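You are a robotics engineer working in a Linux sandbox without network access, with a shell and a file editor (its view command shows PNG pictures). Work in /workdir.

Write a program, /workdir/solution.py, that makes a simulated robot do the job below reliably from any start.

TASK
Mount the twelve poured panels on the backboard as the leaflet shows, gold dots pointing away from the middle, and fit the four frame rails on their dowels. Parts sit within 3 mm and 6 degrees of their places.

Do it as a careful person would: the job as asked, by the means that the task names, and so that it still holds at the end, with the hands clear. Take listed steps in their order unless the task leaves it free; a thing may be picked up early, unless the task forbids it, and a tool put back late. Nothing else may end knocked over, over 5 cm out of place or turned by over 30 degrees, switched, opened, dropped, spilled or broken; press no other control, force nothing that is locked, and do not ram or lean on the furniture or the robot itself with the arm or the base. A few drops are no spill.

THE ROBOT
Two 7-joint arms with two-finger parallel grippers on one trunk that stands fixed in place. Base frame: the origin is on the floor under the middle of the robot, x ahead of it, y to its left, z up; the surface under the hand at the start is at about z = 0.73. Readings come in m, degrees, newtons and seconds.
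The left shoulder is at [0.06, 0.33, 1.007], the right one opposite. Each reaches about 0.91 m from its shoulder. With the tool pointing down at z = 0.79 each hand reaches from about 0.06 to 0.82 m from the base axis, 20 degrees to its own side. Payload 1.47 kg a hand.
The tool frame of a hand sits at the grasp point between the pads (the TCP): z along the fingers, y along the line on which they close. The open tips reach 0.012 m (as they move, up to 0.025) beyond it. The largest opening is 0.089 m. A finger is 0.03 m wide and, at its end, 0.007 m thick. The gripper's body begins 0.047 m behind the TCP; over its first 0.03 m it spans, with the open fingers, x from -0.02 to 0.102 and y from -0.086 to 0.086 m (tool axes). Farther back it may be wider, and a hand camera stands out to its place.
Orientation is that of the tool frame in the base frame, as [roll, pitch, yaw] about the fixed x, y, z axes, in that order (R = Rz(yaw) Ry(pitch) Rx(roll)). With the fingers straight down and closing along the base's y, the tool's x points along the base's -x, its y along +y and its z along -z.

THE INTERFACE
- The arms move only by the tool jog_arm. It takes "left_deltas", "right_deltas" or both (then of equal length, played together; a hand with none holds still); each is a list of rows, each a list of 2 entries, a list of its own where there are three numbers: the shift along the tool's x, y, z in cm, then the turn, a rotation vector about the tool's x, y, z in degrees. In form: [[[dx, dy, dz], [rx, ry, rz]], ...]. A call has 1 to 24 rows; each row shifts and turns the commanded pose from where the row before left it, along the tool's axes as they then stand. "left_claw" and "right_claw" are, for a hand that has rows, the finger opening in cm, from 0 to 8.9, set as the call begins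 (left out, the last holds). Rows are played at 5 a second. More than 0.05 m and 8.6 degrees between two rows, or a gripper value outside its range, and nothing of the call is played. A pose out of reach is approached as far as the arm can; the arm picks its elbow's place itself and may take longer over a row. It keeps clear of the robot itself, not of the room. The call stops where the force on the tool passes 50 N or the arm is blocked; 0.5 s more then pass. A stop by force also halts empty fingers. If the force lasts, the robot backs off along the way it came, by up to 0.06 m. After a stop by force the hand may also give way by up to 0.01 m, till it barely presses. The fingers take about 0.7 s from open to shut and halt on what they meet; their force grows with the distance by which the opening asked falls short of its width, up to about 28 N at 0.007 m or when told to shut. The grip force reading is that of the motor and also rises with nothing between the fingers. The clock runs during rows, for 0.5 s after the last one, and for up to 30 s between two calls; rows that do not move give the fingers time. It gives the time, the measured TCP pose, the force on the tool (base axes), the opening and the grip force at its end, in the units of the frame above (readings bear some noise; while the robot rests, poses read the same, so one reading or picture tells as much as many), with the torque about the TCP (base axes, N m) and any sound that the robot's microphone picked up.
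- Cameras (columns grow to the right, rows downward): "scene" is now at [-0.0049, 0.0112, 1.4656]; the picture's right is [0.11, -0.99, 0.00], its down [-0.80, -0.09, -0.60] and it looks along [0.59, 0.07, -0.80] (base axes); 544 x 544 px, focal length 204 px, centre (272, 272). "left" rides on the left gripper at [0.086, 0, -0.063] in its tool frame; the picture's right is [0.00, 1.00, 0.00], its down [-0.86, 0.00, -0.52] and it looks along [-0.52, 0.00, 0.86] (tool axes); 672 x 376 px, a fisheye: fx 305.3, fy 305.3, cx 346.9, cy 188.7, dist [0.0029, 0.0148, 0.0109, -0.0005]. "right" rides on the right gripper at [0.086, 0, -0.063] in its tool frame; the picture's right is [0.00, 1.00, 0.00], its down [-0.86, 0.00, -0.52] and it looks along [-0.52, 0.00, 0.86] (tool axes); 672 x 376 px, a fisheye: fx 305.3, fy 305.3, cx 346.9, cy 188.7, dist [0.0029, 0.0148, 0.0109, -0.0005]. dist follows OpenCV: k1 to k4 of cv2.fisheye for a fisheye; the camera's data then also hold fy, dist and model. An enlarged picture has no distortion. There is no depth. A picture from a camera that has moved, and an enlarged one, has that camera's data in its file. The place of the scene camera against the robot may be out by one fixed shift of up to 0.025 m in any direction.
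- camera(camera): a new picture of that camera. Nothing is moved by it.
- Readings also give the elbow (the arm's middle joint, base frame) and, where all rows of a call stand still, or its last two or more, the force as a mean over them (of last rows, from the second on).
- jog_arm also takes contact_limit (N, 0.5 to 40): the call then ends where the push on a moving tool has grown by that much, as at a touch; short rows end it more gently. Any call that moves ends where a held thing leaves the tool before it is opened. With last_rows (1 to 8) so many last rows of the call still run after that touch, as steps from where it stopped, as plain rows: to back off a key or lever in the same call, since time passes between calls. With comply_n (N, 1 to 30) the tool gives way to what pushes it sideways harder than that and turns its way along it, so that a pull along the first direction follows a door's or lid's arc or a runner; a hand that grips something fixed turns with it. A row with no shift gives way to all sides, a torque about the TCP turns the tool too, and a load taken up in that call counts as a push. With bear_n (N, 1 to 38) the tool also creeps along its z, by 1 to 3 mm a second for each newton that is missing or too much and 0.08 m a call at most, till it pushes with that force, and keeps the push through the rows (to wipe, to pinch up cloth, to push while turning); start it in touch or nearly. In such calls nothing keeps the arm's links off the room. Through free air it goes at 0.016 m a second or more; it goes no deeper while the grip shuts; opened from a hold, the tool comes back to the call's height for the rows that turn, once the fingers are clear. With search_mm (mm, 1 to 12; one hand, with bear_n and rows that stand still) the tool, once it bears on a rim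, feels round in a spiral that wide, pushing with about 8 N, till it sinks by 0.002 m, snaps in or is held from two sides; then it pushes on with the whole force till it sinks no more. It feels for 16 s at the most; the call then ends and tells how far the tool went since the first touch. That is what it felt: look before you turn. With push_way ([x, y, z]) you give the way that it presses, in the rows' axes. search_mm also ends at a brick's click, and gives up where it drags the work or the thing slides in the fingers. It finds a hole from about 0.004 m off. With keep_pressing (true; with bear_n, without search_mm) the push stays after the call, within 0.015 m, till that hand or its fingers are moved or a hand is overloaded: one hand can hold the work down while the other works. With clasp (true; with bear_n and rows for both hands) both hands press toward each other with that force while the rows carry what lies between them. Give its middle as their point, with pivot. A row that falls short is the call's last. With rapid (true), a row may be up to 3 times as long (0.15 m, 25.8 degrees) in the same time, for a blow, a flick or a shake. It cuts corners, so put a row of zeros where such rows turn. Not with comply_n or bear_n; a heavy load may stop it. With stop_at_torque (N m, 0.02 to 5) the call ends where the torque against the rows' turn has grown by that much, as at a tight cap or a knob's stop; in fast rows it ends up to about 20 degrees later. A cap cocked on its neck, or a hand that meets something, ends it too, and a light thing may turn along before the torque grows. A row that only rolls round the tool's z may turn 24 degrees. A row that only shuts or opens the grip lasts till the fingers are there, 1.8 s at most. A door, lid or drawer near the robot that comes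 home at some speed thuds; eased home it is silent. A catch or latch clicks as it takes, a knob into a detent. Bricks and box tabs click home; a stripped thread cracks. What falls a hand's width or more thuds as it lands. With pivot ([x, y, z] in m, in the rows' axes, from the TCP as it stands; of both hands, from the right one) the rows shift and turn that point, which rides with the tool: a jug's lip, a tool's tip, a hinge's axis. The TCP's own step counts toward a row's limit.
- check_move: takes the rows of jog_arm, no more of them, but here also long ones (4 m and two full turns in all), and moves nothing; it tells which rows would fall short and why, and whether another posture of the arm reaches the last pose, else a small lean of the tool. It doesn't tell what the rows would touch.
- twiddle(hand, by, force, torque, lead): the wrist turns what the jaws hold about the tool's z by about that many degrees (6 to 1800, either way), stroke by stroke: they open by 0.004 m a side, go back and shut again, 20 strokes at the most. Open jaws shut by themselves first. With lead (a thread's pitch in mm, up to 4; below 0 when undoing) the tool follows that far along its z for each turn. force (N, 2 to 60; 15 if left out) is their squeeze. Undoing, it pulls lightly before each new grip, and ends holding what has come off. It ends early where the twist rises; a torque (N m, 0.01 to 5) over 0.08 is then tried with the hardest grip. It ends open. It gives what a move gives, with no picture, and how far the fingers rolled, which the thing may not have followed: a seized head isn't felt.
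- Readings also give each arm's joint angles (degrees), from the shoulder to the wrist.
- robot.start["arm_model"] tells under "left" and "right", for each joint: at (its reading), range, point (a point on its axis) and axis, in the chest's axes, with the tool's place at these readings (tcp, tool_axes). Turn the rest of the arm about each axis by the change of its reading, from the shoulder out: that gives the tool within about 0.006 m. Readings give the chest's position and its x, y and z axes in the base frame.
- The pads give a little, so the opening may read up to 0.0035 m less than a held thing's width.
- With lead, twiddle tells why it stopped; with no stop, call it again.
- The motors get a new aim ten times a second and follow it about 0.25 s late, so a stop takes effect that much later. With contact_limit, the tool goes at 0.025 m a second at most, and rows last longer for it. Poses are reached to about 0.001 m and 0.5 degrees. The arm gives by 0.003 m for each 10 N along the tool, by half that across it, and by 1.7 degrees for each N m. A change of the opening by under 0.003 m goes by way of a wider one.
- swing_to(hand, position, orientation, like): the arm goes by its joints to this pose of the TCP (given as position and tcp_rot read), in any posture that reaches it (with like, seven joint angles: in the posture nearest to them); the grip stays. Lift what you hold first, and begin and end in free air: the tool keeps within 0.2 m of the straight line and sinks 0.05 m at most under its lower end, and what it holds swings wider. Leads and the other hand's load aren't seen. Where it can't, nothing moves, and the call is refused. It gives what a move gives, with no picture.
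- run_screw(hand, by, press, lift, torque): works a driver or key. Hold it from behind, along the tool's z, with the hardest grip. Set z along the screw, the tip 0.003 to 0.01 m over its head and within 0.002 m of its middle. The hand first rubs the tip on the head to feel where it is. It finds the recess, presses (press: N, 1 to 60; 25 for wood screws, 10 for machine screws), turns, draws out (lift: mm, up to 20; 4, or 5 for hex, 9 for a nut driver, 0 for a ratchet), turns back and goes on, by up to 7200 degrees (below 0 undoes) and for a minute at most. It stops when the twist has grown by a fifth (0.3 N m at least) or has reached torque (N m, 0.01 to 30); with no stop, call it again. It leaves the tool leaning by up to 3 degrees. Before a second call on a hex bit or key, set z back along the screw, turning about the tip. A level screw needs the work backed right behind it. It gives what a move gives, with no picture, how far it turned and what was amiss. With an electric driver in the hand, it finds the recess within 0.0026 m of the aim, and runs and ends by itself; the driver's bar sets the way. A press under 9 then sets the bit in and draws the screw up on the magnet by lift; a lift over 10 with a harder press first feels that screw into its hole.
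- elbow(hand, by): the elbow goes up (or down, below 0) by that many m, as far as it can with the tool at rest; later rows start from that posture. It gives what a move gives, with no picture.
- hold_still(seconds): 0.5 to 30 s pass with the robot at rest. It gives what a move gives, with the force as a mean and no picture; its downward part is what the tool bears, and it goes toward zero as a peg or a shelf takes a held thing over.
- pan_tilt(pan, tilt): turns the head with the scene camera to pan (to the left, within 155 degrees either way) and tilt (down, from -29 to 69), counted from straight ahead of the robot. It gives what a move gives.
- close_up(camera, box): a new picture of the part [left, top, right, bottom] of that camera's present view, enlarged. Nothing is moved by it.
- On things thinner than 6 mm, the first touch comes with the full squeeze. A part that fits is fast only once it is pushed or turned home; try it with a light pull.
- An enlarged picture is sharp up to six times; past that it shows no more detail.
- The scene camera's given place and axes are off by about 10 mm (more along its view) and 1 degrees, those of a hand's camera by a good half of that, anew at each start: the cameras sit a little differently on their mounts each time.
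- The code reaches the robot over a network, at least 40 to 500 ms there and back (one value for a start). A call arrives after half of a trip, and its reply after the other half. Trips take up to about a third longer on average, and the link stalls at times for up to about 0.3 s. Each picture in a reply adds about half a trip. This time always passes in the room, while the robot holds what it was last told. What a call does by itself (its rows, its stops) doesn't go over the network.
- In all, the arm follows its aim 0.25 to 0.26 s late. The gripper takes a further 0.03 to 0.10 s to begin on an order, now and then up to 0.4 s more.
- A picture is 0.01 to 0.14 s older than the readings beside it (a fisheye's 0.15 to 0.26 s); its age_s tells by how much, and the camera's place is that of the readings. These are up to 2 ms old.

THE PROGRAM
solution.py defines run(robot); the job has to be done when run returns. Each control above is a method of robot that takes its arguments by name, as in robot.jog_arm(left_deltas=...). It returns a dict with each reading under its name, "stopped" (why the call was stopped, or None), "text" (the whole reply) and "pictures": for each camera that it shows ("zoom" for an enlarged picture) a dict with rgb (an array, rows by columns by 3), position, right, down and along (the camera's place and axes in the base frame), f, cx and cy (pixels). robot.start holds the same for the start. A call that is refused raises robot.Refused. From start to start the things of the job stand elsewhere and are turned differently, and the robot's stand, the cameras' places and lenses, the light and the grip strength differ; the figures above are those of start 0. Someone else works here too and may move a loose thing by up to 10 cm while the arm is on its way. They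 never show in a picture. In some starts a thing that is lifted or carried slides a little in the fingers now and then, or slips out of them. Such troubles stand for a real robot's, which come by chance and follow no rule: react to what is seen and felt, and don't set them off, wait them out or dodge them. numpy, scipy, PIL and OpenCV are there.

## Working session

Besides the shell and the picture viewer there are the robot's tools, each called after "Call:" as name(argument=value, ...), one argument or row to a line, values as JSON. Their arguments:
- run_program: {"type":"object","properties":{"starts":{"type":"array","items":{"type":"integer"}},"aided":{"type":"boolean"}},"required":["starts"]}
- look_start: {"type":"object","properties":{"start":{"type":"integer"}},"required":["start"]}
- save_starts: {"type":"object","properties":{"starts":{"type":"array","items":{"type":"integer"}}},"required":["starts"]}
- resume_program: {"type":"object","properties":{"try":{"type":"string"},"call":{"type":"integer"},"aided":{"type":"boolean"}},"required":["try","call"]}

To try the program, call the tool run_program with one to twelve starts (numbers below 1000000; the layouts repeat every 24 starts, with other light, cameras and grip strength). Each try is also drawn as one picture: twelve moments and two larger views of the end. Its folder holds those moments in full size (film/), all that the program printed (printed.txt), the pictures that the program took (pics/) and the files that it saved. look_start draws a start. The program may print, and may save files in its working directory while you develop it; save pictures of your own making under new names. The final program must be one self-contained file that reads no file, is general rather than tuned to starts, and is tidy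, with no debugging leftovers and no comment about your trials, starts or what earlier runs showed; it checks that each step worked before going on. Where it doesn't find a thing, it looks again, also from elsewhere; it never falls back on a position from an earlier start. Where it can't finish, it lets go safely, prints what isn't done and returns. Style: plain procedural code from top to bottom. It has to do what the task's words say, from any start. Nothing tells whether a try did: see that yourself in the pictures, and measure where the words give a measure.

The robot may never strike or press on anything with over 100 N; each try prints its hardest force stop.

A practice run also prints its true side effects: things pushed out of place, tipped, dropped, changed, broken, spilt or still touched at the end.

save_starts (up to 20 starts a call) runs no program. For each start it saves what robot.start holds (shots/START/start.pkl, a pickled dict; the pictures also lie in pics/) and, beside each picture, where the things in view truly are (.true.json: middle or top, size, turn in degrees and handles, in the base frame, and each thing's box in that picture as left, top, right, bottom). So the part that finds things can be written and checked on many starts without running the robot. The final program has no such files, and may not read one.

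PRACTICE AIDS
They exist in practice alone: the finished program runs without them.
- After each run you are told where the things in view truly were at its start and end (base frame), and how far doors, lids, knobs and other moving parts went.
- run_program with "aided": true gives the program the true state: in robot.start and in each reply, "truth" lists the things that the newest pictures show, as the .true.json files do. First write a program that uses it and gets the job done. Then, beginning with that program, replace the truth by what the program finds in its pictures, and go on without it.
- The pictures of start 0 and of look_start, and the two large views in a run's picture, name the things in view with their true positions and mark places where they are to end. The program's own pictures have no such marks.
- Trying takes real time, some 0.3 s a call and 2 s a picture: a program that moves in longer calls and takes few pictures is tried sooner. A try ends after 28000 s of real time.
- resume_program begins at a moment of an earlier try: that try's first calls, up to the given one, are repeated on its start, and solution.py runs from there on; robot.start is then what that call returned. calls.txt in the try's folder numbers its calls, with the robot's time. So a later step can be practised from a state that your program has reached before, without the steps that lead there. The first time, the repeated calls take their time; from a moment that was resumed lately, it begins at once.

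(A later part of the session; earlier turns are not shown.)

Call:
run_program(
  starts=[54,60,65,68,70,63,49,52,53,57],
  aided=true,
)

```text
start 54: the program crashed; ended at 98 s after 52 calls; force stops 0; side effects: none; picture: runs/013_start54/film.png
truly, at the start (base frame, m): purple poured panel middle [0.596, -0.35, 0.749], turned 98.0 degrees; blue poured panel middle [0.735, 0.424, 0.749], turned 161.0 degrees; teal poured panel middle [0.813, -0.402, 0.749], turned -33.0 degrees; green poured panel middle [0.659, 0.447, 0.747], turned -102.0 degrees; pink poured panel middle [0.689, -0.371, 0.749], turned -17.0 degrees; black poured panel middle [0.653, 0.347, 0.749], turned -173.0 degrees; white poured panel middle [0.849, -0.274, 0.744], turned -30.0 degrees; yellow poured panel middle [0.568, 0.312, 0.749], turned -45.0 degrees; red poured panel middle [0.718, 0.276, 0.749], turned -8.0 degrees; orange poured panel middle [0.677, -0.448, 0.747], turned 172.0 degrees; brown poured panel middle [0.556, 0.412, 0.749], turned 120.0 degrees; grey poured panel middle [0.584, -0.432, 0.749], turned 162.0 degrees; long frame rail middle [0.51, 0.165, 0.755], turned -90.0 degrees; long frame rail middle [0.51, -0.165, 0.755], turned -90.0 degrees; short frame rail middle [0.849, 0.319, 0.751], turned -61.0 degrees; short frame rail middle [0.68, -0.2, 0.755], turned 0.0 degrees
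truly, at the end (base frame, m): purple poured panel middle [0.596, -0.35, 0.749], turned 98.0 degrees; blue poured panel middle [0.735, 0.424, 0.749], turned 161.0 degrees; teal poured panel middle [0.813, -0.402, 0.749], turned -33.0 degrees; green poured panel middle [0.659, 0.447, 0.747], turned -102.0 degrees; pink poured panel middle [0.689, -0.371, 0.749], turned -17.0 degrees; black poured panel middle [0.653, 0.347, 0.749], turned -173.0 degrees; white poured panel middle [0.849, -0.274, 0.744], turned -30.0 degrees; yellow poured panel middle [0.568, 0.312, 0.749], turned -45.0 degrees; red poured panel middle [0.718, 0.276, 0.749], turned -8.0 degrees; orange poured panel middle [0.677, -0.448, 0.747], turned 172.0 degrees; brown poured panel middle [0.556, 0.412, 0.749], turned 120.0 degrees; grey poured panel middle [0.584, -0.432, 0.749], turned 162.0 degrees; long frame rail middle [0.51, 0.165, 0.755], turned -90.0 degrees; long frame rail middle [0.51, -0.165, 0.755], turned -90.0 degrees; short frame rail middle [0.849, 0.319, 0.751], turned -61.0 degrees; short frame rail middle [0.68, -0.2, 0.755], turned 0.0 degrees
Traceback (most recent call last):
  File "solution.py", line 1700, in run
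    try: _run(robot)
         ~~~~^^^^^^^
  File "solution.py", line 1636, in run
    calibrate()
    ~~~~~~~~~^^
  File "solution.py", line 1672, in g
    if after: after(r,b,*a,**k)
              ~~~~~^^^^^^^^^^^^
  File "solution.py", line 1680, in <lambda>
    wrap('calibrate',None,lambda r,b:log('board',p6(state['board'])))
                                     ~~~^^^^^^^^^^^^^^^^^^^^^^^^^^^^
  File "solution.py", line 1650, in log
    def log(*a): print(f"{state['reply']['clock']:6.0f}",*a,file=LOG,flush=True)
                 ~~~~~^^^^^^^^^^^^^^^^^^^^^^^^^^^^^^^^^^^^^^^^^^^^^^^^^^^^^^^^^^
TypeError: print() got an unexpected keyword argument 'file'

During handling of the above exception, another exception occurred:

Traceback (most recent call last):
  File "solution.py", line 1703, in run
    pickle.dump(REC,open('rec.pkl','wb')); log('END real',round(time.time()-T0),'pics',len(REC['pics']))
                                           ~~~^^^^^^^^^^^^^^^^^^^^^^^^^^^^^^^^^^^^^^^^^^^^^^^^^^^^^^^^^^
  File "solution.py", line 1650, in log
    def log(*a): print(f"{state['reply']['clock']:6.0f}",*a,file=LOG,flush=True)
                 ~~~~~^^^^^^^^^^^^^^^^^^^^^^^^^^^^^^^^^^^^^^^^^^^^^^^^^^^^^^^^^^
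TypeError: print() got an unexpected keyword argument 'file'

start 60: the program crashed; ended at 89 s after 50 calls; force stops 0; side effects: none; picture: runs/013_start60/film.png
truly, at the start (base frame, m): purple poured panel middle [0.661, -0.216, 0.749], turned -21.0 degrees; blue poured panel middle [0.755, 0.532, 0.749], turned 72.0 degrees; teal poured panel middle [0.838, -0.2, 0.745], turned 128.0 degrees; green poured panel middle [0.505, 0.511, 0.749], turned -84.0 degrees; pink poured panel middle [0.826, -0.118, 0.747], turned 87.0 degrees; black poured panel middle [0.591, 0.451, 0.749], turned -37.0 degrees; white poured panel middle [0.789, -0.317, 0.749], turned -50.0 degrees; yellow poured panel middle [0.698, 0.424, 0.749], turned 8.0 degrees; red poured panel middle [0.778, 0.369, 0.749], turned -148.0 degrees; orange poured panel middle [0.604, -0.332, 0.749], turned 174.0 degrees; brown poured panel middle [0.649, 0.529, 0.749], turned 177.0 degrees; grey poured panel middle [0.58, -0.165, 0.749], turned -177.0 degrees; long frame rail middle [0.51, 0.265, 0.755], turned -90.0 degrees; long frame rail middle [0.483, -0.188, 0.755], turned -98.0 degrees; short frame rail middle [0.68, 0.3, 0.755], turned 0.0 degrees; short frame rail middle [0.68, -0.1, 0.755], turned 0.0 degrees
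truly, at the end (base frame, m): purple poured panel middle [0.661, -0.216, 0.749], turned -21.0 degrees; blue poured panel middle [0.755, 0.532, 0.749], turned 72.0 degrees; teal poured panel middle [0.838, -0.2, 0.745], turned 128.0 degrees; green poured panel middle [0.505, 0.511, 0.749], turned -84.0 degrees; pink poured panel middle [0.826, -0.118, 0.747], turned 87.0 degrees; black poured panel middle [0.591, 0.451, 0.749], turned -37.0 degrees; white poured panel middle [0.789, -0.317, 0.749], turned -50.0 degrees; yellow poured panel middle [0.698, 0.424, 0.749], turned 8.0 degrees; red poured panel middle [0.778, 0.369, 0.749], turned -148.0 degrees; orange poured panel middle [0.604, -0.332, 0.749], turned 174.0 degrees; brown poured panel middle [0.649, 0.529, 0.749], turned 177.0 degrees; grey poured panel middle [0.58, -0.165, 0.749], turned -177.0 degrees; long frame rail middle [0.51, 0.265, 0.755], turned -90.0 degrees; long frame rail middle [0.483, -0.188, 0.755], turned -98.0 degrees; short frame rail middle [0.68, 0.3, 0.755], turned 0.0 degrees; short frame rail middle [0.68, -0.1, 0.755], turned 0.0 degrees
Traceback (most recent call last):
  File "solution.py", line 1700, in run
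    try: _run(robot)
         ~~~~^^^^^^^
  File "solution.py", line 1636, in run
    calibrate()
    ~~~~~~~~~^^
  File "solution.py", line 1672, in g
    if after: after(r,b,*a,**k)
              ~~~~~^^^^^^^^^^^^
  File "solution.py", line 1680, in <lambda>
    wrap('calibrate',None,lambda r,b:log('board',p6(state['board'])))
                                     ~~~^^^^^^^^^^^^^^^^^^^^^^^^^^^^
  File "solution.py", line 1650, in log
    def log(*a): print(f"{state['reply']['clock']:6.0f}",*a,file=LOG,flush=True)
                 ~~~~~^^^^^^^^^^^^^^^^^^^^^^^^^^^^^^^^^^^^^^^^^^^^^^^^^^^^^^^^^^
TypeError: print() got an unexpected keyword argument 'file'

During handling of the above exception, another exception occurred:

Traceback (most recent call last):
  File "solution.py", line 1703, in run
    pickle.dump(REC,open('rec.pkl','wb')); log('END real',round(time.time()-T0),'pics',len(REC['pics']))
                                           ~~~^^^^^^^^^^^^^^^^^^^^^^^^^^^^^^^^^^^^^^^^^^^^^^^^^^^^^^^^^^
  File "solution.py", line 1650, in log
    def log(*a): print(f"{state['reply']['clock']:6.0f}",*a,file=LOG,flush=True)
                 ~~~~~^^^^^^^^^^^^^^^^^^^^^^^^^^^^^^^^^^^^^^^^^^^^^^^^^^^^^^^^^^
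TypeError: print() got an unexpected keyword argument 'file'

start 65: the program crashed; ended at 99 s after 50 calls; force stops 0; side effects: none; picture: runs/013_start65/film.png
truly, at the start (base frame, m): purple poured panel middle [0.577, -0.256, 0.749], turned 176.0 degrees; blue poured panel middle [0.797, 0.412, 0.744], turned -33.0 degrees; teal poured panel middle [0.631, -0.347, 0.747], turned 17.0 degrees; green poured panel middle [0.752, 0.53, 0.749], turned 154.0 degrees; pink poured panel middle [0.522, -0.333, 0.749], turned -143.0 degrees; black poured panel middle [0.53, 0.365, 0.749], turned -87.0 degrees; white poured panel middle [0.703, -0.275, 0.749], turned -97.0 degrees; yellow poured panel middle [0.618, 0.512, 0.749], turned 126.0 degrees; red poured panel middle [0.65, 0.351, 0.749], turned 5.0 degrees; orange poured panel middle [0.753, -0.156, 0.749], turned -103.0 degrees; brown poured panel middle [0.529, 0.495, 0.749], turned -156.0 degrees; grey poured panel middle [0.549, -0.175, 0.749], turned 3.0 degrees; long frame rail middle [0.411, 0.351, 0.739], turned 89.0 degrees; long frame rail middle [0.46, -0.065, 0.755], turned -90.0 degrees; short frame rail middle [0.626, 0.273, 0.755], turned -179.0 degrees; short frame rail middle [0.63, -0.1, 0.755], turned 0.0 degrees
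truly, at the end (base frame, m): purple poured panel middle [0.577, -0.256, 0.749], turned 176.0 degrees; blue poured panel middle [0.797, 0.412, 0.744], turned -33.0 degrees; teal poured panel middle [0.631, -0.347, 0.747], turned 17.0 degrees; green poured panel middle [0.752, 0.53, 0.749], turned 154.0 degrees; pink poured panel middle [0.522, -0.333, 0.749], turned -143.0 degrees; black poured panel middle [0.53, 0.365, 0.749], turned -87.0 degrees; white poured panel middle [0.703, -0.275, 0.749], turned -97.0 degrees; yellow poured panel middle [0.618, 0.512, 0.749], turned 126.0 degrees; red poured panel middle [0.65, 0.351, 0.749], turned 5.0 degrees; orange poured panel middle [0.753, -0.156, 0.749], turned -103.0 degrees; brown poured panel middle [0.529, 0.495, 0.749], turned -156.0 degrees; grey poured panel middle [0.549, -0.175, 0.749], turned 3.0 degrees; long frame rail middle [0.411, 0.351, 0.739], turned 89.0 degrees; long frame rail middle [0.46, -0.065, 0.755], turned -90.0 degrees; short frame rail middle [0.626, 0.273, 0.755], turned -179.0 degrees; short frame rail middle [0.63, -0.1, 0.755], turned 0.0 degrees
Traceback (most recent call last):
  File "solution.py", line 1700, in run
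    try: _run(robot)
         ~~~~^^^^^^^
  File "solution.py", line 1636, in run
    calibrate()
    ~~~~~~~~~^^
  File "solution.py", line 1672, in g
    if after: after(r,b,*a,**k)
              ~~~~~^^^^^^^^^^^^
  File "solution.py", line 1680, in <lambda>
    wrap('calibrate',None,lambda r,b:log('board',p6(state['board'])))
                                     ~~~^^^^^^^^^^^^^^^^^^^^^^^^^^^^
  File "solution.py", line 1650, in log
    def log(*a): print(f"{state['reply']['clock']:6.0f}",*a,file=LOG,flush=True)
                 ~~~~~^^^^^^^^^^^^^^^^^^^^^^^^^^^^^^^^^^^^^^^^^^^^^^^^^^^^^^^^^^
TypeError: print() got an unexpected keyword argument 'file'

During handling of the above exception, another exception occurred:

Traceback (most recent call last):
  File "solution.py", line 1703, in run
    pickle.dump(REC,open('rec.pkl','wb')); log('END real',round(time.time()-T0),'pics',len(REC['pics']))
                                           ~~~^^^^^^^^^^^^^^^^^^^^^^^^^^^^^^^^^^^^^^^^^^^^^^^^^^^^^^^^^^
  File "solution.py", line 1650, in log
    def log(*a): print(f"{state['reply']['clock']:6.0f}",*a,file=LOG,flush=True)
                 ~~~~~^^^^^^^^^^^^^^^^^^^^^^^^^^^^^^^^^^^^^^^^^^^^^^^^^^^^^^^^^^
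TypeError: print() got an unexpected keyword argument 'file'

start 68: the program crashed; ended at 96 s after 54 calls; force stops 0; side effects: none; picture: runs/013_start68/film.png
truly, at the start (base frame, m): purple poured panel middle [0.567, -0.154, 0.749], turned 161.0 degrees; blue poured panel middle [0.664, 0.476, 0.749], turned -178.0 degrees; teal poured panel middle [0.483, -0.388, 0.749], turned -8.0 degrees; green poured panel middle [0.579, 0.435, 0.749], turned -160.0 degrees; pink poured panel middle [0.48, -0.3, 0.749], turned -177.0 degrees; black poured panel middle [0.583, 0.322, 0.749], turned -142.0 degrees; white poured panel middle [0.612, -0.287, 0.749], turned -110.0 degrees; yellow poured panel middle [0.705, 0.404, 0.749], turned 102.0 degrees; red poured panel middle [0.395, 0.439, 0.749], turned -116.0 degrees; orange poured panel middle [0.733, -0.209, 0.746], turned 35.0 degrees; brown poured panel middle [0.481, 0.474, 0.749], turned 81.0 degrees; grey poured panel middle [0.486, -0.172, 0.749], turned 54.0 degrees; long frame rail middle [0.41, 0.215, 0.755], turned -90.0 degrees; long frame rail middle [0.402, -0.225, 0.755], turned -84.0 degrees; short frame rail middle [0.58, 0.25, 0.755], turned 0.0 degrees; short frame rail middle [0.651, -0.425, 0.739], turned 2.0 degrees
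truly, at the end (base frame, m): purple poured panel middle [0.567, -0.154, 0.749], turned 161.0 degrees; blue poured panel middle [0.664, 0.476, 0.749], turned -178.0 degrees; teal poured panel middle [0.483, -0.388, 0.749], turned -8.0 degrees; green poured panel middle [0.579, 0.435, 0.749], turned -160.0 degrees; pink poured panel middle [0.48, -0.3, 0.749], turned -177.0 degrees; black poured panel middle [0.583, 0.322, 0.749], turned -142.0 degrees; white poured panel middle [0.612, -0.287, 0.749], turned -110.0 degrees; yellow poured panel middle [0.705, 0.404, 0.749], turned 102.0 degrees; red poured panel middle [0.395, 0.439, 0.749], turned -116.0 degrees; orange poured panel middle [0.733, -0.209, 0.746], turned 35.0 degrees; brown poured panel middle [0.481, 0.474, 0.749], turned 81.0 degrees; grey poured panel middle [0.486, -0.172, 0.749], turned 54.0 degrees; long frame rail middle [0.41, 0.215, 0.755], turned -90.0 degrees; long frame rail middle [0.402, -0.225, 0.755], turned -84.0 degrees; short frame rail middle [0.58, 0.25, 0.755], turned 0.0 degrees; short frame rail middle [0.651, -0.425, 0.739], turned 2.0 degrees
Traceback (most recent call last):
  File "solution.py", line 1700, in run
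    try: _run(robot)
         ~~~~^^^^^^^
  File "solution.py", line 1636, in run
    calibrate()
    ~~~~~~~~~^^
  File "solution.py", line 1672, in g
    if after: after(r,b,*a,**k)
              ~~~~~^^^^^^^^^^^^
  File "solution.py", line 1680, in <lambda>
    wrap('calibrate',None,lambda r,b:log('board',p6(state['board'])))
                                     ~~~^^^^^^^^^^^^^^^^^^^^^^^^^^^^
  File "solution.py", line 1650, in log
    def log(*a): print(f"{state['reply']['clock']:6.0f}",*a,file=LOG,flush=True)
                 ~~~~~^^^^^^^^^^^^^^^^^^^^^^^^^^^^^^^^^^^^^^^^^^^^^^^^^^^^^^^^^^
TypeError: print() got an unexpected keyword argument 'file'

During handling of the above exception, another exception occurred:

Traceback (most recent call last):
  File "solution.py", line 1703, in run
    pickle.dump(REC,open('rec.pkl','wb')); log('END real',round(time.time()-T0),'pics',len(REC['pics']))
                                           ~~~^^^^^^^^^^^^^^^^^^^^^^^^^^^^^^^^^^^^^^^^^^^^^^^^^^^^^^^^^^
  File "solution.py", line 1650, in log
    def log(*a): print(f"{state['reply']['clock']:6.0f}",*a,file=LOG,flush=True)
                 ~~~~~^^^^^^^^^^^^^^^^^^^^^^^^^^^^^^^^^^^^^^^^^^^^^^^^^^^^^^^^^^
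TypeError: print() got an unexpected keyword argument 'file'

start 70: the program crashed; ended at 98 s after 52 calls; force stops 0; side effects: none; picture: runs/013_start70/film.png
truly, at the start (base frame, m): purple poured panel middle [0.584, -0.198, 0.749], turned -177.0 degrees; blue poured panel middle [0.615, 0.247, 0.749], turned 100.0 degrees; teal poured panel middle [0.623, -0.333, 0.749], turned -156.0 degrees; green poured panel middle [0.525, 0.333, 0.749], turned 85.0 degrees; pink poured panel middle [0.778, -0.315, 0.746], turned 90.0 degrees; black poured panel middle [0.441, 0.446, 0.749], turned -118.0 degrees; white poured panel middle [0.541, -0.309, 0.749], turned 94.0 degrees; yellow poured panel middle [0.721, 0.484, 0.749], turned -141.0 degrees; red poured panel middle [0.59, 0.483, 0.749], turned 96.0 degrees; orange poured panel middle [0.702, -0.314, 0.749], turned 9.0 degrees; brown poured panel middle [0.741, 0.282, 0.749], turned -177.0 degrees; grey poured panel middle [0.45, -0.314, 0.749], turned 33.0 degrees; long frame rail middle [0.46, 0.215, 0.755], turned -90.0 degrees; long frame rail middle [0.46, -0.115, 0.755], turned -90.0 degrees; short frame rail middle [0.806, 0.418, 0.739], turned 83.0 degrees; short frame rail middle [0.63, -0.15, 0.755], turned 0.0 degrees
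truly, at the end (base frame, m): purple poured panel middle [0.584, -0.198, 0.749], turned -177.0 degrees; blue poured panel middle [0.615, 0.247, 0.749], turned 100.0 degrees; teal poured panel middle [0.623, -0.333, 0.749], turned -156.0 degrees; green poured panel middle [0.525, 0.333, 0.749], turned 85.0 degrees; pink poured panel middle [0.778, -0.315, 0.746], turned 90.0 degrees; black poured panel middle [0.441, 0.446, 0.749], turned -118.0 degrees; white poured panel middle [0.541, -0.309, 0.749], turned 94.0 degrees; yellow poured panel middle [0.721, 0.484, 0.749], turned -141.0 degrees; red poured panel middle [0.59, 0.483, 0.749], turned 96.0 degrees; orange poured panel middle [0.702, -0.314, 0.749], turned 9.0 degrees; brown poured panel middle [0.741, 0.282, 0.749], turned -177.0 degrees; grey poured panel middle [0.45, -0.314, 0.749], turned 33.0 degrees; long frame rail middle [0.46, 0.215, 0.755], turned -90.0 degrees; long frame rail middle [0.46, -0.115, 0.755], turned -90.0 degrees; short frame rail middle [0.806, 0.418, 0.739], turned 83.0 degrees; short frame rail middle [0.63, -0.15, 0.755], turned 0.0 degrees
Traceback (most recent call last):
  File "solution.py", line 1700, in run
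    try: _run(robot)
         ~~~~^^^^^^^
  File "solution.py", line 1636, in run
    calibrate()
    ~~~~~~~~~^^
  File "solution.py", line 1672, in g
    if after: after(r,b,*a,**k)
              ~~~~~^^^^^^^^^^^^
  File "solution.py", line 1680, in <lambda>
    wrap('calibrate',None,lambda r,b:log('board',p6(state['board'])))
                                     ~~~^^^^^^^^^^^^^^^^^^^^^^^^^^^^
  File "solution.py", line 1650, in log
    def log(*a): print(f"{state['reply']['clock']:6.0f}",*a,file=LOG,flush=True)
                 ~~~~~^^^^^^^^^^^^^^^^^^^^^^^^^^^^^^^^^^^^^^^^^^^^^^^^^^^^^^^^^^
TypeError: print() got an unexpected keyword argument 'file'

During handling of the above exception, another exception occurred:

Traceback (most recent call last):
  File "solution.py", line 1703, in run
    pickle.dump(REC,open('rec.pkl','wb')); log('END real',round(time.time()-T0),'pics',len(REC['pics']))
                                           ~~~^^^^^^^^^^^^^^^^^^^^^^^^^^^^^^^^^^^^^^^^^^^^^^^^^^^^^^^^^^
  File "solution.py", line 1650, in log
    def log(*a): print(f"{state['reply']['clock']:6.0f}",*a,file=LOG,flush=True)
                 ~~~~~^^^^^^^^^^^^^^^^^^^^^^^^^^^^^^^^^^^^^^^^^^^^^^^^^^^^^^^^^^
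TypeError: print() got an unexpected keyword argument 'file'

start 63: the program crashed; ended at 95 s after 50 calls; force stops 0; side effects: none; picture: runs/013_start63/film.png
truly, at the start (base frame, m): purple poured panel middle [0.694, -0.245, 0.744], turned -19.0 degrees; blue poured panel middle [0.69, 0.309, 0.745], turned 134.0 degrees; teal poured panel middle [0.512, -0.364, 0.749], turned 41.0 degrees; green poured panel middle [0.353, 0.453, 0.749], turned 93.0 degrees; pink poured panel middle [0.661, -0.151, 0.749], turned 67.0 degrees; black poured panel middle [0.43, 0.315, 0.749], turned -87.0 degrees; white poured panel middle [0.421, -0.25, 0.749], turned 59.0 degrees; yellow poured panel middle [0.659, 0.451, 0.749], turned 82.0 degrees; red poured panel middle [0.548, 0.404, 0.749], turned 95.0 degrees; orange poured panel middle [0.565, -0.215, 0.749], turned -25.0 degrees; brown poured panel middle [0.469, 0.441, 0.749], turned 141.0 degrees; grey poured panel middle [0.498, -0.289, 0.749], turned -95.0 degrees; long frame rail middle [0.36, 0.215, 0.755], turned -90.0 degrees; long frame rail middle [0.36, -0.325, 0.755], turned -91.0 degrees; short frame rail middle [0.484, 0.257, 0.755], turned -177.0 degrees; short frame rail middle [0.368, -0.05, 0.755], turned -99.0 degrees
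truly, at the end (base frame, m): purple poured panel middle [0.694, -0.245, 0.744], turned -19.0 degrees; blue poured panel middle [0.69, 0.309, 0.745], turned 134.0 degrees; teal poured panel middle [0.512, -0.364, 0.749], turned 41.0 degrees; green poured panel middle [0.353, 0.453, 0.749], turned 93.0 degrees; pink poured panel middle [0.661, -0.151, 0.749], turned 67.0 degrees; black poured panel middle [0.43, 0.315, 0.749], turned -87.0 degrees; white poured panel middle [0.421, -0.25, 0.749], turned 59.0 degrees; yellow poured panel middle [0.659, 0.451, 0.749], turned 82.0 degrees; red poured panel middle [0.548, 0.404, 0.749], turned 95.0 degrees; orange poured panel middle [0.565, -0.215, 0.749], turned -25.0 degrees; brown poured panel middle [0.469, 0.441, 0.749], turned 141.0 degrees; grey poured panel middle [0.498, -0.289, 0.749], turned -95.0 degrees; long frame rail middle [0.36, 0.215, 0.755], turned -90.0 degrees; long frame rail middle [0.36, -0.325, 0.755], turned -91.0 degrees; short frame rail middle [0.484, 0.257, 0.755], turned -177.0 degrees; short frame rail middle [0.368, -0.05, 0.755], turned -99.0 degrees
Traceback (most recent call last):
  File "solution.py", line 1700, in run
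    try: _run(robot)
         ~~~~^^^^^^^
  File "solution.py", line 1636, in run
    calibrate()
    ~~~~~~~~~^^
  File "solution.py", line 1672, in g
    if after: after(r,b,*a,**k)
              ~~~~~^^^^^^^^^^^^
  File "solution.py", line 1680, in <lambda>
    wrap('calibrate',None,lambda r,b:log('board',p6(state['board'])))
                                     ~~~^^^^^^^^^^^^^^^^^^^^^^^^^^^^
  File "solution.py", line 1650, in log
    def log(*a): print(f"{state['reply']['clock']:6.0f}",*a,file=LOG,flush=True)
                 ~~~~~^^^^^^^^^^^^^^^^^^^^^^^^^^^^^^^^^^^^^^^^^^^^^^^^^^^^^^^^^^
TypeError: print() got an unexpected keyword argument 'file'

During handling of the above exception, another exception occurred:

Traceback (most recent call last):
  File "solution.py", line 1703, in run
    pickle.dump(REC,open('rec.pkl','wb')); log('END real',round(time.time()-T0),'pics',len(REC['pics']))
                                           ~~~^^^^^^^^^^^^^^^^^^^^^^^^^^^^^^^^^^^^^^^^^^^^^^^^^^^^^^^^^^
  File "solution.py", line 1650, in log
    def log(*a): print(f"{state['reply']['clock']:6.0f}",*a,file=LOG,flush=True)
                 ~~~~~^^^^^^^^^^^^^^^^^^^^^^^^^^^^^^^^^^^^^^^^^^^^^^^^^^^^^^^^^^
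TypeError: print() got an unexpected keyword argument 'file'

start 49: the program crashed; ended at 100 s after 50 calls; force stops 0; side effects: none; picture: runs/013_start49/film.png
truly, at the start (base frame, m): purple poured panel middle [0.57, -0.323, 0.749], turned 77.0 degrees; blue poured panel middle [0.588, 0.533, 0.749], turned -1.0 degrees; teal poured panel middle [0.751, -0.104, 0.749], turned 4.0 degrees; green poured panel middle [0.787, 0.371, 0.745], turned 131.0 degrees; pink poured panel middle [0.555, -0.215, 0.749], turned -160.0 degrees; black poured panel middle [0.596, 0.442, 0.749], turned -56.0 degrees; white poured panel middle [0.747, -0.193, 0.749], turned -160.0 degrees; yellow poured panel middle [0.762, 0.474, 0.749], turned 26.0 degrees; red poured panel middle [0.677, 0.546, 0.747], turned 4.0 degrees; orange poured panel middle [0.644, -0.173, 0.749], turned -23.0 degrees; brown poured panel middle [0.498, 0.484, 0.749], turned 153.0 degrees; grey poured panel middle [0.45, -0.309, 0.749], turned -158.0 degrees; long frame rail middle [0.551, 0.36, 0.755], turned 6.0 degrees; long frame rail middle [0.46, -0.065, 0.755], turned -90.0 degrees; short frame rail middle [0.63, 0.3, 0.755], turned 0.0 degrees; short frame rail middle [0.712, -0.316, 0.755], turned -2.0 degrees
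truly, at the end (base frame, m): purple poured panel middle [0.57, -0.323, 0.749], turned 77.0 degrees; blue poured panel middle [0.588, 0.533, 0.749], turned -1.0 degrees; teal poured panel middle [0.751, -0.104, 0.749], turned 4.0 degrees; green poured panel middle [0.787, 0.371, 0.745], turned 131.0 degrees; pink poured panel middle [0.555, -0.215, 0.749], turned -160.0 degrees; black poured panel middle [0.596, 0.442, 0.749], turned -56.0 degrees; white poured panel middle [0.747, -0.193, 0.749], turned -160.0 degrees; yellow poured panel middle [0.762, 0.474, 0.749], turned 26.0 degrees; red poured panel middle [0.677, 0.546, 0.747], turned 4.0 degrees; orange poured panel middle [0.644, -0.173, 0.749], turned -23.0 degrees; brown poured panel middle [0.498, 0.484, 0.749], turned 153.0 degrees; grey poured panel middle [0.45, -0.309, 0.749], turned -158.0 degrees; long frame rail middle [0.551, 0.36, 0.755], turned 6.0 degrees; long frame rail middle [0.46, -0.065, 0.755], turned -90.0 degrees; short frame rail middle [0.63, 0.3, 0.755], turned 0.0 degrees; short frame rail middle [0.712, -0.316, 0.755], turned -2.0 degrees
Traceback (most recent call last):
  File "solution.py", line 1700, in run
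    try: _run(robot)
         ~~~~^^^^^^^
  File "solution.py", line 1636, in run
    calibrate()
    ~~~~~~~~~^^
  File "solution.py", line 1672, in g
    if after: after(r,b,*a,**k)
              ~~~~~^^^^^^^^^^^^
  File "solution.py", line 1680, in <lambda>
    wrap('calibrate',None,lambda r,b:log('board',p6(state['board'])))
                                     ~~~^^^^^^^^^^^^^^^^^^^^^^^^^^^^
  File "solution.py", line 1650, in log
    def log(*a): print(f"{state['reply']['clock']:6.0f}",*a,file=LOG,flush=True)
                 ~~~~~^^^^^^^^^^^^^^^^^^^^^^^^^^^^^^^^^^^^^^^^^^^^^^^^^^^^^^^^^^
TypeError: print() got an unexpected keyword argument 'file'

During handling of the above exception, another exception occurred:

Traceback (most recent call last):
  File "solution.py", line 1703, in run
    pickle.dump(REC,open('rec.pkl','wb')); log('END real',round(time.time()-T0),'pics',len(REC['pics']))
                                           ~~~^^^^^^^^^^^^^^^^^^^^^^^^^^^^^^^^^^^^^^^^^^^^^^^^^^^^^^^^^^
  File "solution.py", line 1650, in log
    def log(*a): print(f"{state['reply']['clock']:6.0f}",*a,file=LOG,flush=True)
                 ~~~~~^^^^^^^^^^^^^^^^^^^^^^^^^^^^^^^^^^^^^^^^^^^^^^^^^^^^^^^^^^
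TypeError: print() got an unexpected keyword argument 'file'

start 52: the program crashed; ended at 99 s after 54 calls; force stops 0; side effects: none; picture: runs/013_start52/film.png
truly, at the start (base frame, m): purple poured panel middle [0.738, -0.119, 0.744], turned 1.0 degrees; blue poured panel middle [0.393, 0.513, 0.749], turned -165.0 degrees; teal poured panel middle [0.553, -0.121, 0.749], turned -84.0 degrees; green poured panel middle [0.483, 0.517, 0.749], turned 168.0 degrees; pink poured panel middle [0.639, -0.28, 0.749], turned 83.0 degrees; black poured panel middle [0.559, 0.417, 0.749], turned 21.0 degrees; white poured panel middle [0.732, -0.198, 0.746], turned 75.0 degrees; yellow poured panel middle [0.692, 0.544, 0.749], turned 156.0 degrees; red poured panel middle [0.578, 0.57, 0.749], turned 17.0 degrees; orange poured panel middle [0.482, -0.225, 0.749], turned -88.0 degrees; brown poured panel middle [0.657, 0.426, 0.749], turned -53.0 degrees; grey poured panel middle [0.48, -0.115, 0.749], turned -177.0 degrees; long frame rail middle [0.364, 0.237, 0.744], turned 92.0 degrees; long frame rail middle [0.39, -0.137, 0.755], turned 96.0 degrees; short frame rail middle [0.452, 0.194, 0.755], turned -88.0 degrees; short frame rail middle [0.58, -0.05, 0.755], turned 0.0 degrees
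truly, at the end (base frame, m): purple poured panel middle [0.738, -0.119, 0.744], turned 1.0 degrees; blue poured panel middle [0.393, 0.513, 0.749], turned -165.0 degrees; teal poured panel middle [0.553, -0.121, 0.749], turned -84.0 degrees; green poured panel middle [0.483, 0.517, 0.749], turned 168.0 degrees; pink poured panel middle [0.639, -0.28, 0.749], turned 83.0 degrees; black poured panel middle [0.559, 0.417, 0.749], turned 21.0 degrees; white poured panel middle [0.732, -0.198, 0.746], turned 75.0 degrees; yellow poured panel middle [0.692, 0.544, 0.749], turned 156.0 degrees; red poured panel middle [0.578, 0.57, 0.749], turned 17.0 degrees; orange poured panel middle [0.482, -0.225, 0.749], turned -88.0 degrees; brown poured panel middle [0.657, 0.426, 0.749], turned -53.0 degrees; grey poured panel middle [0.48, -0.115, 0.749], turned -177.0 degrees; long frame rail middle [0.364, 0.237, 0.744], turned 92.0 degrees; long frame rail middle [0.39, -0.137, 0.755], turned 96.0 degrees; short frame rail middle [0.452, 0.194, 0.755], turned -88.0 degrees; short frame rail middle [0.58, -0.05, 0.755], turned 0.0 degrees
Traceback (most recent call last):
  File "solution.py", line 1700, in run
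    try: _run(robot)
         ~~~~^^^^^^^
  File "solution.py", line 1636, in run
    calibrate()
    ~~~~~~~~~^^
  File "solution.py", line 1672, in g
    if after: after(r,b,*a,**k)
              ~~~~~^^^^^^^^^^^^
  File "solution.py", line 1680, in <lambda>
    wrap('calibrate',None,lambda r,b:log('board',p6(state['board'])))
                                     ~~~^^^^^^^^^^^^^^^^^^^^^^^^^^^^
  File "solution.py", line 1650, in log
    def log(*a): print(f"{state['reply']['clock']:6.0f}",*a,file=LOG,flush=True)
                 ~~~~~^^^^^^^^^^^^^^^^^^^^^^^^^^^^^^^^^^^^^^^^^^^^^^^^^^^^^^^^^^
TypeError: print() got an unexpected keyword argument 'file'

During handling of the above exception, another exception occurred:

Traceback (most recent call last):
  File "solution.py", line 1703, in run
    pickle.dump(REC,open('rec.pkl','wb')); log('END real',round(time.time()-T0),'pics',len(REC['pics']))
                                           ~~~^^^^^^^^^^^^^^^^^^^^^^^^^^^^^^^^^^^^^^^^^^^^^^^^^^^^^^^^^^
  File "solution.py", line 1650, in log
    def log(*a): print(f"{state['reply']['clock']:6.0f}",*a,file=LOG,flush=True)
                 ~~~~~^^^^^^^^^^^^^^^^^^^^^^^^^^^^^^^^^^^^^^^^^^^^^^^^^^^^^^^^^^
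TypeError: print() got an unexpected keyword argument 'file'

start 53: the program crashed; ended at 100 s after 50 calls; force stops 0; side effects: none; picture: runs/013_start53/film.png
truly, at the start (base frame, m): purple poured panel middle [0.611, -0.339, 0.749], turned 96.0 degrees; blue poured panel middle [0.734, 0.278, 0.749], turned 123.0 degrees; teal poured panel middle [0.782, -0.348, 0.746], turned -8.0 degrees; green poured panel middle [0.647, 0.265, 0.749], turned -138.0 degrees; pink poured panel middle [0.591, -0.195, 0.749], turned -90.0 degrees; black poured panel middle [0.549, 0.423, 0.749], turned -68.0 degrees; white poured panel middle [0.709, -0.423, 0.749], turned -19.0 degrees; yellow poured panel middle [0.734, 0.41, 0.749], turned 19.0 degrees; red poured panel middle [0.56, 0.261, 0.749], turned -17.0 degrees; orange poured panel middle [0.72, -0.256, 0.749], turned 77.0 degrees; brown poured panel middle [0.458, 0.358, 0.749], turned 100.0 degrees; grey poured panel middle [0.527, -0.218, 0.749], turned -94.0 degrees; long frame rail middle [0.47, 0.08, 0.755], turned -80.0 degrees; long frame rail middle [0.451, -0.246, 0.755], turned -100.0 degrees; short frame rail middle [0.671, 0.204, 0.755], turned 0.0 degrees; short frame rail middle [0.516, -0.428, 0.755], turned -175.0 degrees
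truly, at the end (base frame, m): purple poured panel middle [0.611, -0.339, 0.749], turned 96.0 degrees; blue poured panel middle [0.734, 0.278, 0.749], turned 123.0 degrees; teal poured panel middle [0.782, -0.348, 0.746], turned -8.0 degrees; green poured panel middle [0.647, 0.265, 0.749], turned -138.0 degrees; pink poured panel middle [0.591, -0.195, 0.749], turned -90.0 degrees; black poured panel middle [0.549, 0.423, 0.749], turned -68.0 degrees; white poured panel middle [0.709, -0.423, 0.749], turned -19.0 degrees; yellow poured panel middle [0.734, 0.41, 0.749], turned 19.0 degrees; red poured panel middle [0.56, 0.261, 0.749], turned -17.0 degrees; orange poured panel middle [0.72, -0.256, 0.749], turned 77.0 degrees; brown poured panel middle [0.458, 0.358, 0.749], turned 100.0 degrees; grey poured panel middle [0.527, -0.218, 0.749], turned -94.0 degrees; long frame rail middle [0.47, 0.08, 0.755], turned -80.0 degrees; long frame rail middle [0.451, -0.246, 0.755], turned -100.0 degrees; short frame rail middle [0.671, 0.204, 0.755], turned 0.0 degrees; short frame rail middle [0.516, -0.428, 0.755], turned -175.0 degrees
Traceback (most recent call last):
  File "solution.py", line 1700, in run
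    try: _run(robot)
         ~~~~^^^^^^^
  File "solution.py", line 1636, in run
    calibrate()
    ~~~~~~~~~^^
  File "solution.py", line 1672, in g
    if after: after(r,b,*a,**k)
              ~~~~~^^^^^^^^^^^^
  File "solution.py", line 1680, in <lambda>
    wrap('calibrate',None,lambda r,b:log('board',p6(state['board'])))
                                     ~~~^^^^^^^^^^^^^^^^^^^^^^^^^^^^
  File "solution.py", line 1650, in log
    def log(*a): print(f"{state['reply']['clock']:6.0f}",*a,file=LOG,flush=True)
                 ~~~~~^^^^^^^^^^^^^^^^^^^^^^^^^^^^^^^^^^^^^^^^^^^^^^^^^^^^^^^^^^
TypeError: print() got an unexpected keyword argument 'file'

During handling of the above exception, another exception occurred:

Traceback (most recent call last):
  File "solution.py", line 1703, in run
    pickle.dump(REC,open('rec.pkl','wb')); log('END real',round(time.time()-T0),'pics',len(REC['pics']))
                                           ~~~^^^^^^^^^^^^^^^^^^^^^^^^^^^^^^^^^^^^^^^^^^^^^^^^^^^^^^^^^^
  File "solution.py", line 1650, in log
    def log(*a): print(f"{state['reply']['clock']:6.0f}",*a,file=LOG,flush=True)
                 ~~~~~^^^^^^^^^^^^^^^^^^^^^^^^^^^^^^^^^^^^^^^^^^^^^^^^^^^^^^^^^^
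TypeError: print() got an unexpected keyword argument 'file'

start 57: the program crashed; ended at 99 s after 49 calls; force stops 0; side effects: none; picture: runs/013_start57/film.png
truly, at the start (base frame, m): purple poured panel middle [0.73, -0.225, 0.747], turned -36.0 degrees; blue poured panel middle [0.492, 0.357, 0.749], turned 85.0 degrees; teal poured panel middle [0.48, -0.388, 0.749], turned 133.0 degrees; green poured panel middle [0.561, 0.437, 0.749], turned -66.0 degrees; pink poured panel middle [0.461, -0.264, 0.749], turned -12.0 degrees; black poured panel middle [0.386, 0.42, 0.749], turned -171.0 degrees; white poured panel middle [0.538, -0.219, 0.749], turned -63.0 degrees; yellow poured panel middle [0.748, 0.306, 0.738], turned 95.0 degrees; red poured panel middle [0.674, 0.5, 0.747], turned -157.0 degrees; orange poured panel middle [0.614, -0.223, 0.749], turned 86.0 degrees; brown poured panel middle [0.471, 0.471, 0.749], turned -107.0 degrees; grey poured panel middle [0.573, -0.387, 0.749], turned -56.0 degrees; long frame rail middle [0.41, 0.215, 0.755], turned -90.0 degrees; long frame rail middle [0.41, -0.115, 0.755], turned -90.0 degrees; short frame rail middle [0.607, 0.244, 0.755], turned 175.0 degrees; short frame rail middle [0.58, -0.15, 0.755], turned 0.0 degrees
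truly, at the end (base frame, m): purple poured panel middle [0.73, -0.225, 0.747], turned -36.0 degrees; blue poured panel middle [0.492, 0.357, 0.749], turned 85.0 degrees; teal poured panel middle [0.48, -0.388, 0.749], turned 133.0 degrees; green poured panel middle [0.561, 0.437, 0.749], turned -66.0 degrees; pink poured panel middle [0.461, -0.264, 0.749], turned -12.0 degrees; black poured panel middle [0.386, 0.42, 0.749], turned -171.0 degrees; white poured panel middle [0.538, -0.219, 0.749], turned -63.0 degrees; yellow poured panel middle [0.748, 0.306, 0.738], turned 95.0 degrees; red poured panel middle [0.674, 0.5, 0.747], turned -157.0 degrees; orange poured panel middle [0.614, -0.223, 0.749], turned 86.0 degrees; brown poured panel middle [0.471, 0.471, 0.749], turned -107.0 degrees; grey poured panel middle [0.573, -0.387, 0.749], turned -56.0 degrees; long frame rail middle [0.41, 0.215, 0.755], turned -90.0 degrees; long frame rail middle [0.41, -0.115, 0.755], turned -90.0 degrees; short frame rail middle [0.607, 0.244, 0.755], turned 175.0 degrees; short frame rail middle [0.58, -0.15, 0.755], turned 0.0 degrees
Traceback (most recent call last):
  File "solution.py", line 1700, in run
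    try: _run(robot)
         ~~~~^^^^^^^
  File "solution.py", line 1636, in run
    calibrate()
    ~~~~~~~~~^^
  File "solution.py", line 1672, in g
    if after: after(r,b,*a,**k)
              ~~~~~^^^^^^^^^^^^
  File "solution.py", line 1680, in <lambda>
    wrap('calibrate',None,lambda r,b:log('board',p6(state['board'])))
                                     ~~~^^^^^^^^^^^^^^^^^^^^^^^^^^^^
  File "solution.py", line 1650, in log
    def log(*a): print(f"{state['reply']['clock']:6.0f}",*a,file=LOG,flush=True)
                 ~~~~~^^^^^^^^^^^^^^^^^^^^^^^^^^^^^^^^^^^^^^^^^^^^^^^^^^^^^^^^^^
TypeError: print() got an unexpected keyword argument 'file'

During handling of the above exception, another exception occurred:

Traceback (most recent call last):
  File "solution.py", line 1703, in run
    pickle.dump(REC,open('rec.pkl','wb')); log('END real',round(time.time()-T0),'pics',len(REC['pics']))
                                           ~~~^^^^^^^^^^^^^^^^^^^^^^^^^^^^^^^^^^^^^^^^^^^^^^^^^^^^^^^^^^
  File "solution.py", line 1650, in log
    def log(*a): print(f"{state['reply']['clock']:6.0f}",*a,file=LOG,flush=True)
                 ~~~~~^^^^^^^^^^^^^^^^^^^^^^^^^^^^^^^^^^^^^^^^^^^^^^^^^^^^^^^^^^
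TypeError: print() got an unexpected keyword argument 'file'
```

```bash
cd /workdir && ls && cat rec.py && cat build.sh && wc -l src/*.py
```

```text
boards.pkl
build.sh
cal0.pkl
cal_off.py
cal_off2.py
dbg.py
devlib.py
ds.py
ed.py
ex1.py
ex2.py
ex3.py
geo.py
lib0.py
mn.py
mock.py
mont.py
o1.txt
o2.txt
off.py
pics
plantest.py
rec.py
reg.py
reg0.txt
reg1.txt
runs
shots
solution.py
src
src_v1
start0
summ.py
t.py
t1.py
t2.py
v


import pickle, time, traceback
REC={'pics':[],'tag':'cal'}; LOG=open('log.txt','w'); T0=time.time()
def log(*a): print(f"{state['reply']['clock']:6.0f}",*a,file=LOG,flush=True)
def r1(v,k=1000): return np.round(np.array(v,float)*k,1).tolist()
def p6(T): s=six_of(T); return str(r1(s[:3])+r1(s[3:],57.3))
_snap=snap
def snap(camera,points):
    p=_snap(camera,points)
    REC['pics'].append(dict({k:v for k,v in p.items() if k not in('rgb','smooth')},png=cv2.imencode('.png',p['rgb'])[1],tag=REC['tag'],clock=state['reply']['clock'],
       width=state['reply'].get(camera+'_width')))
    return p
NCALL=[0]
_call=call
def call(name,**k):
    r=_call(name,**k); NCALL[0]+=1
    if (r.get('stopped') and k.get('contact_limit') not in(4,6)) or 'bear_n' in k or r.get('sound'):
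        h=k.get('hand') or ('left' if 'left_deltas' in k else 'right')
        log('    ',name,{a:b for a,b in k.items() if a in('bear_n','comply_n','search_mm','contact_limit')},str(r['stopped'])[:110],'F',r[h+'_force'],'z',r[h+'_position'][2],r.get('sound',''))
    return r
def wrap(name,before=None,after=None):
    f=globals()[name]
    def g(*a,**k):
        b=before(*a,**k) if before else None
        r=f(*a,**k)
        if after: after(r,b,*a,**k)
        return r
    globals()[name]=g
def desc(part,plan):
    if not plan: return 'NONE'
    g=turn('x',side_of(part['pose']))@inv(plan['held'])
    return f"{plan['hand']} cost {plan['cost']:.1f} lean {np.degrees(np.arcsin(g[2,0])):.0f} off {r1(g[:3,3])} roll {apart(plan['take'],part['pose']@inv(plan['held']))[1]:.0f} open {plan['opening']:.3f} {plan['then']}"+(f" slant {tilt_of(plan['goal']):.0f}" if plan['then']=='mount' else ' '+p6(inv(state['board'])@plan['goal']))
def tag(t): REC['tag']=t
wrap('calibrate',None,lambda r,b:log('board',p6(state['board'])))
wrap('read_leaflet',lambda:tag('leaflet'),lambda r,b:(log('leaflet',p6(inv(state['board'])@state['furniture']['leaflet'][0])),REC.update(faces=[p['face'] for p in state['parts']])))
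wrap('survey',lambda *a,**k:tag('survey'),lambda r,b,m,*a,**k:log('survey',len(m),'pic',len(REC['pics']),'missing',[p['name'] for p in state['parts'] if p['pose'] is None]))
wrap('plan_part',lambda part,goals:time.time(),lambda r,b,part,goals:log('PLAN',part['name'],p6(part['pose']),desc(part,r),f'{time.time()-b:.0f}s'))
LAST={}
wrap('fit_panel',None,lambda r,b,*a,**k:LAST.update(fit=r1(r[1:],1)))
wrap('fit_rail',None,lambda r,b,*a,**k:LAST.update(fit=LAST.get('fit',[])[-4:]+r1(r[1:],1)))
wrap('see_again',lambda part,hand:part['pose'],lambda r,b,part,hand:log('  see',len(REC['pics'])-1,p6(inv(b)@part['pose']),LAST.pop('fit')))
wrap('measure_rail',lambda part:part['pose'],lambda r,b,part:log('  measure',len(REC['pics'])-1,p6(inv(b)@part['pose']),LAST.pop('fit')))
wrap('check_load',lambda hand:state[hand]['load'][1],lambda r,b,hand:log('  load',len(REC['pics'])-1,p6(r@inv(b)),LAST.pop('fit'),float(reading(hand,'width'))))
wrap('short_of',None,lambda r,b,hand,goal:log('  short',p6(inv(goal)@tool(hand)@state[hand]['load'][1])))
wrap('fill',lambda place:tag(place['name']),lambda r,b,place:log('DONE' if is_filled(place) else 'NOT DONE',place['name'],[p6(inv(place['pose'])@p['pose']) for p in place['parts'] if is_in_place(p,place)]))
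wrap('hand_over',lambda h:log('  hand over from',h),lambda r,b,h:log('  handed over'))
wrap('make_room',None,lambda r,b,*a:log('ROOM',r[0]['name'],p6(r[0]['pose']),desc(*r)))
_print=print
def print(*a):
    _print(*a); tb=traceback.format_exc().splitlines()
    log('TROUBLE',*a,[l.split()[-1] for l in tb if 'File' in l and l.split()[-1] not in('g','fill')],'pic',len(REC['pics'])-1,LAST.get('fit'))
_run=run
def run(robot):
    try: _run(robot)
    finally:
        REC['state']={k:v for k,v in state.items() if k in('board','mount','parts','furniture','balance')}
        pickle.dump(REC,open('rec.pkl','wb')); log('END real',round(time.time()-T0),'pics',len(REC['pics']))
cd /workdir; cat src/p*.py rec.py $1 > solution.py; python -m pyflakes solution.py 2>/dev/null | grep -v redefinition | head; python -c "import ast;ast.parse(open('solution.py').read())"; date
   59 src/p0_head.py
  245 src/p1_geo.py
  289 src/p2_move.py
  127 src/p3a_board.py
  132 src/p3b_see.py
  112 src/p3c_rails.py
  108 src/p3d_survey.py
  205 src/p4_plan.py
  259 src/p5_hand.py
  109 src/p6_job.py
 1645 total
```

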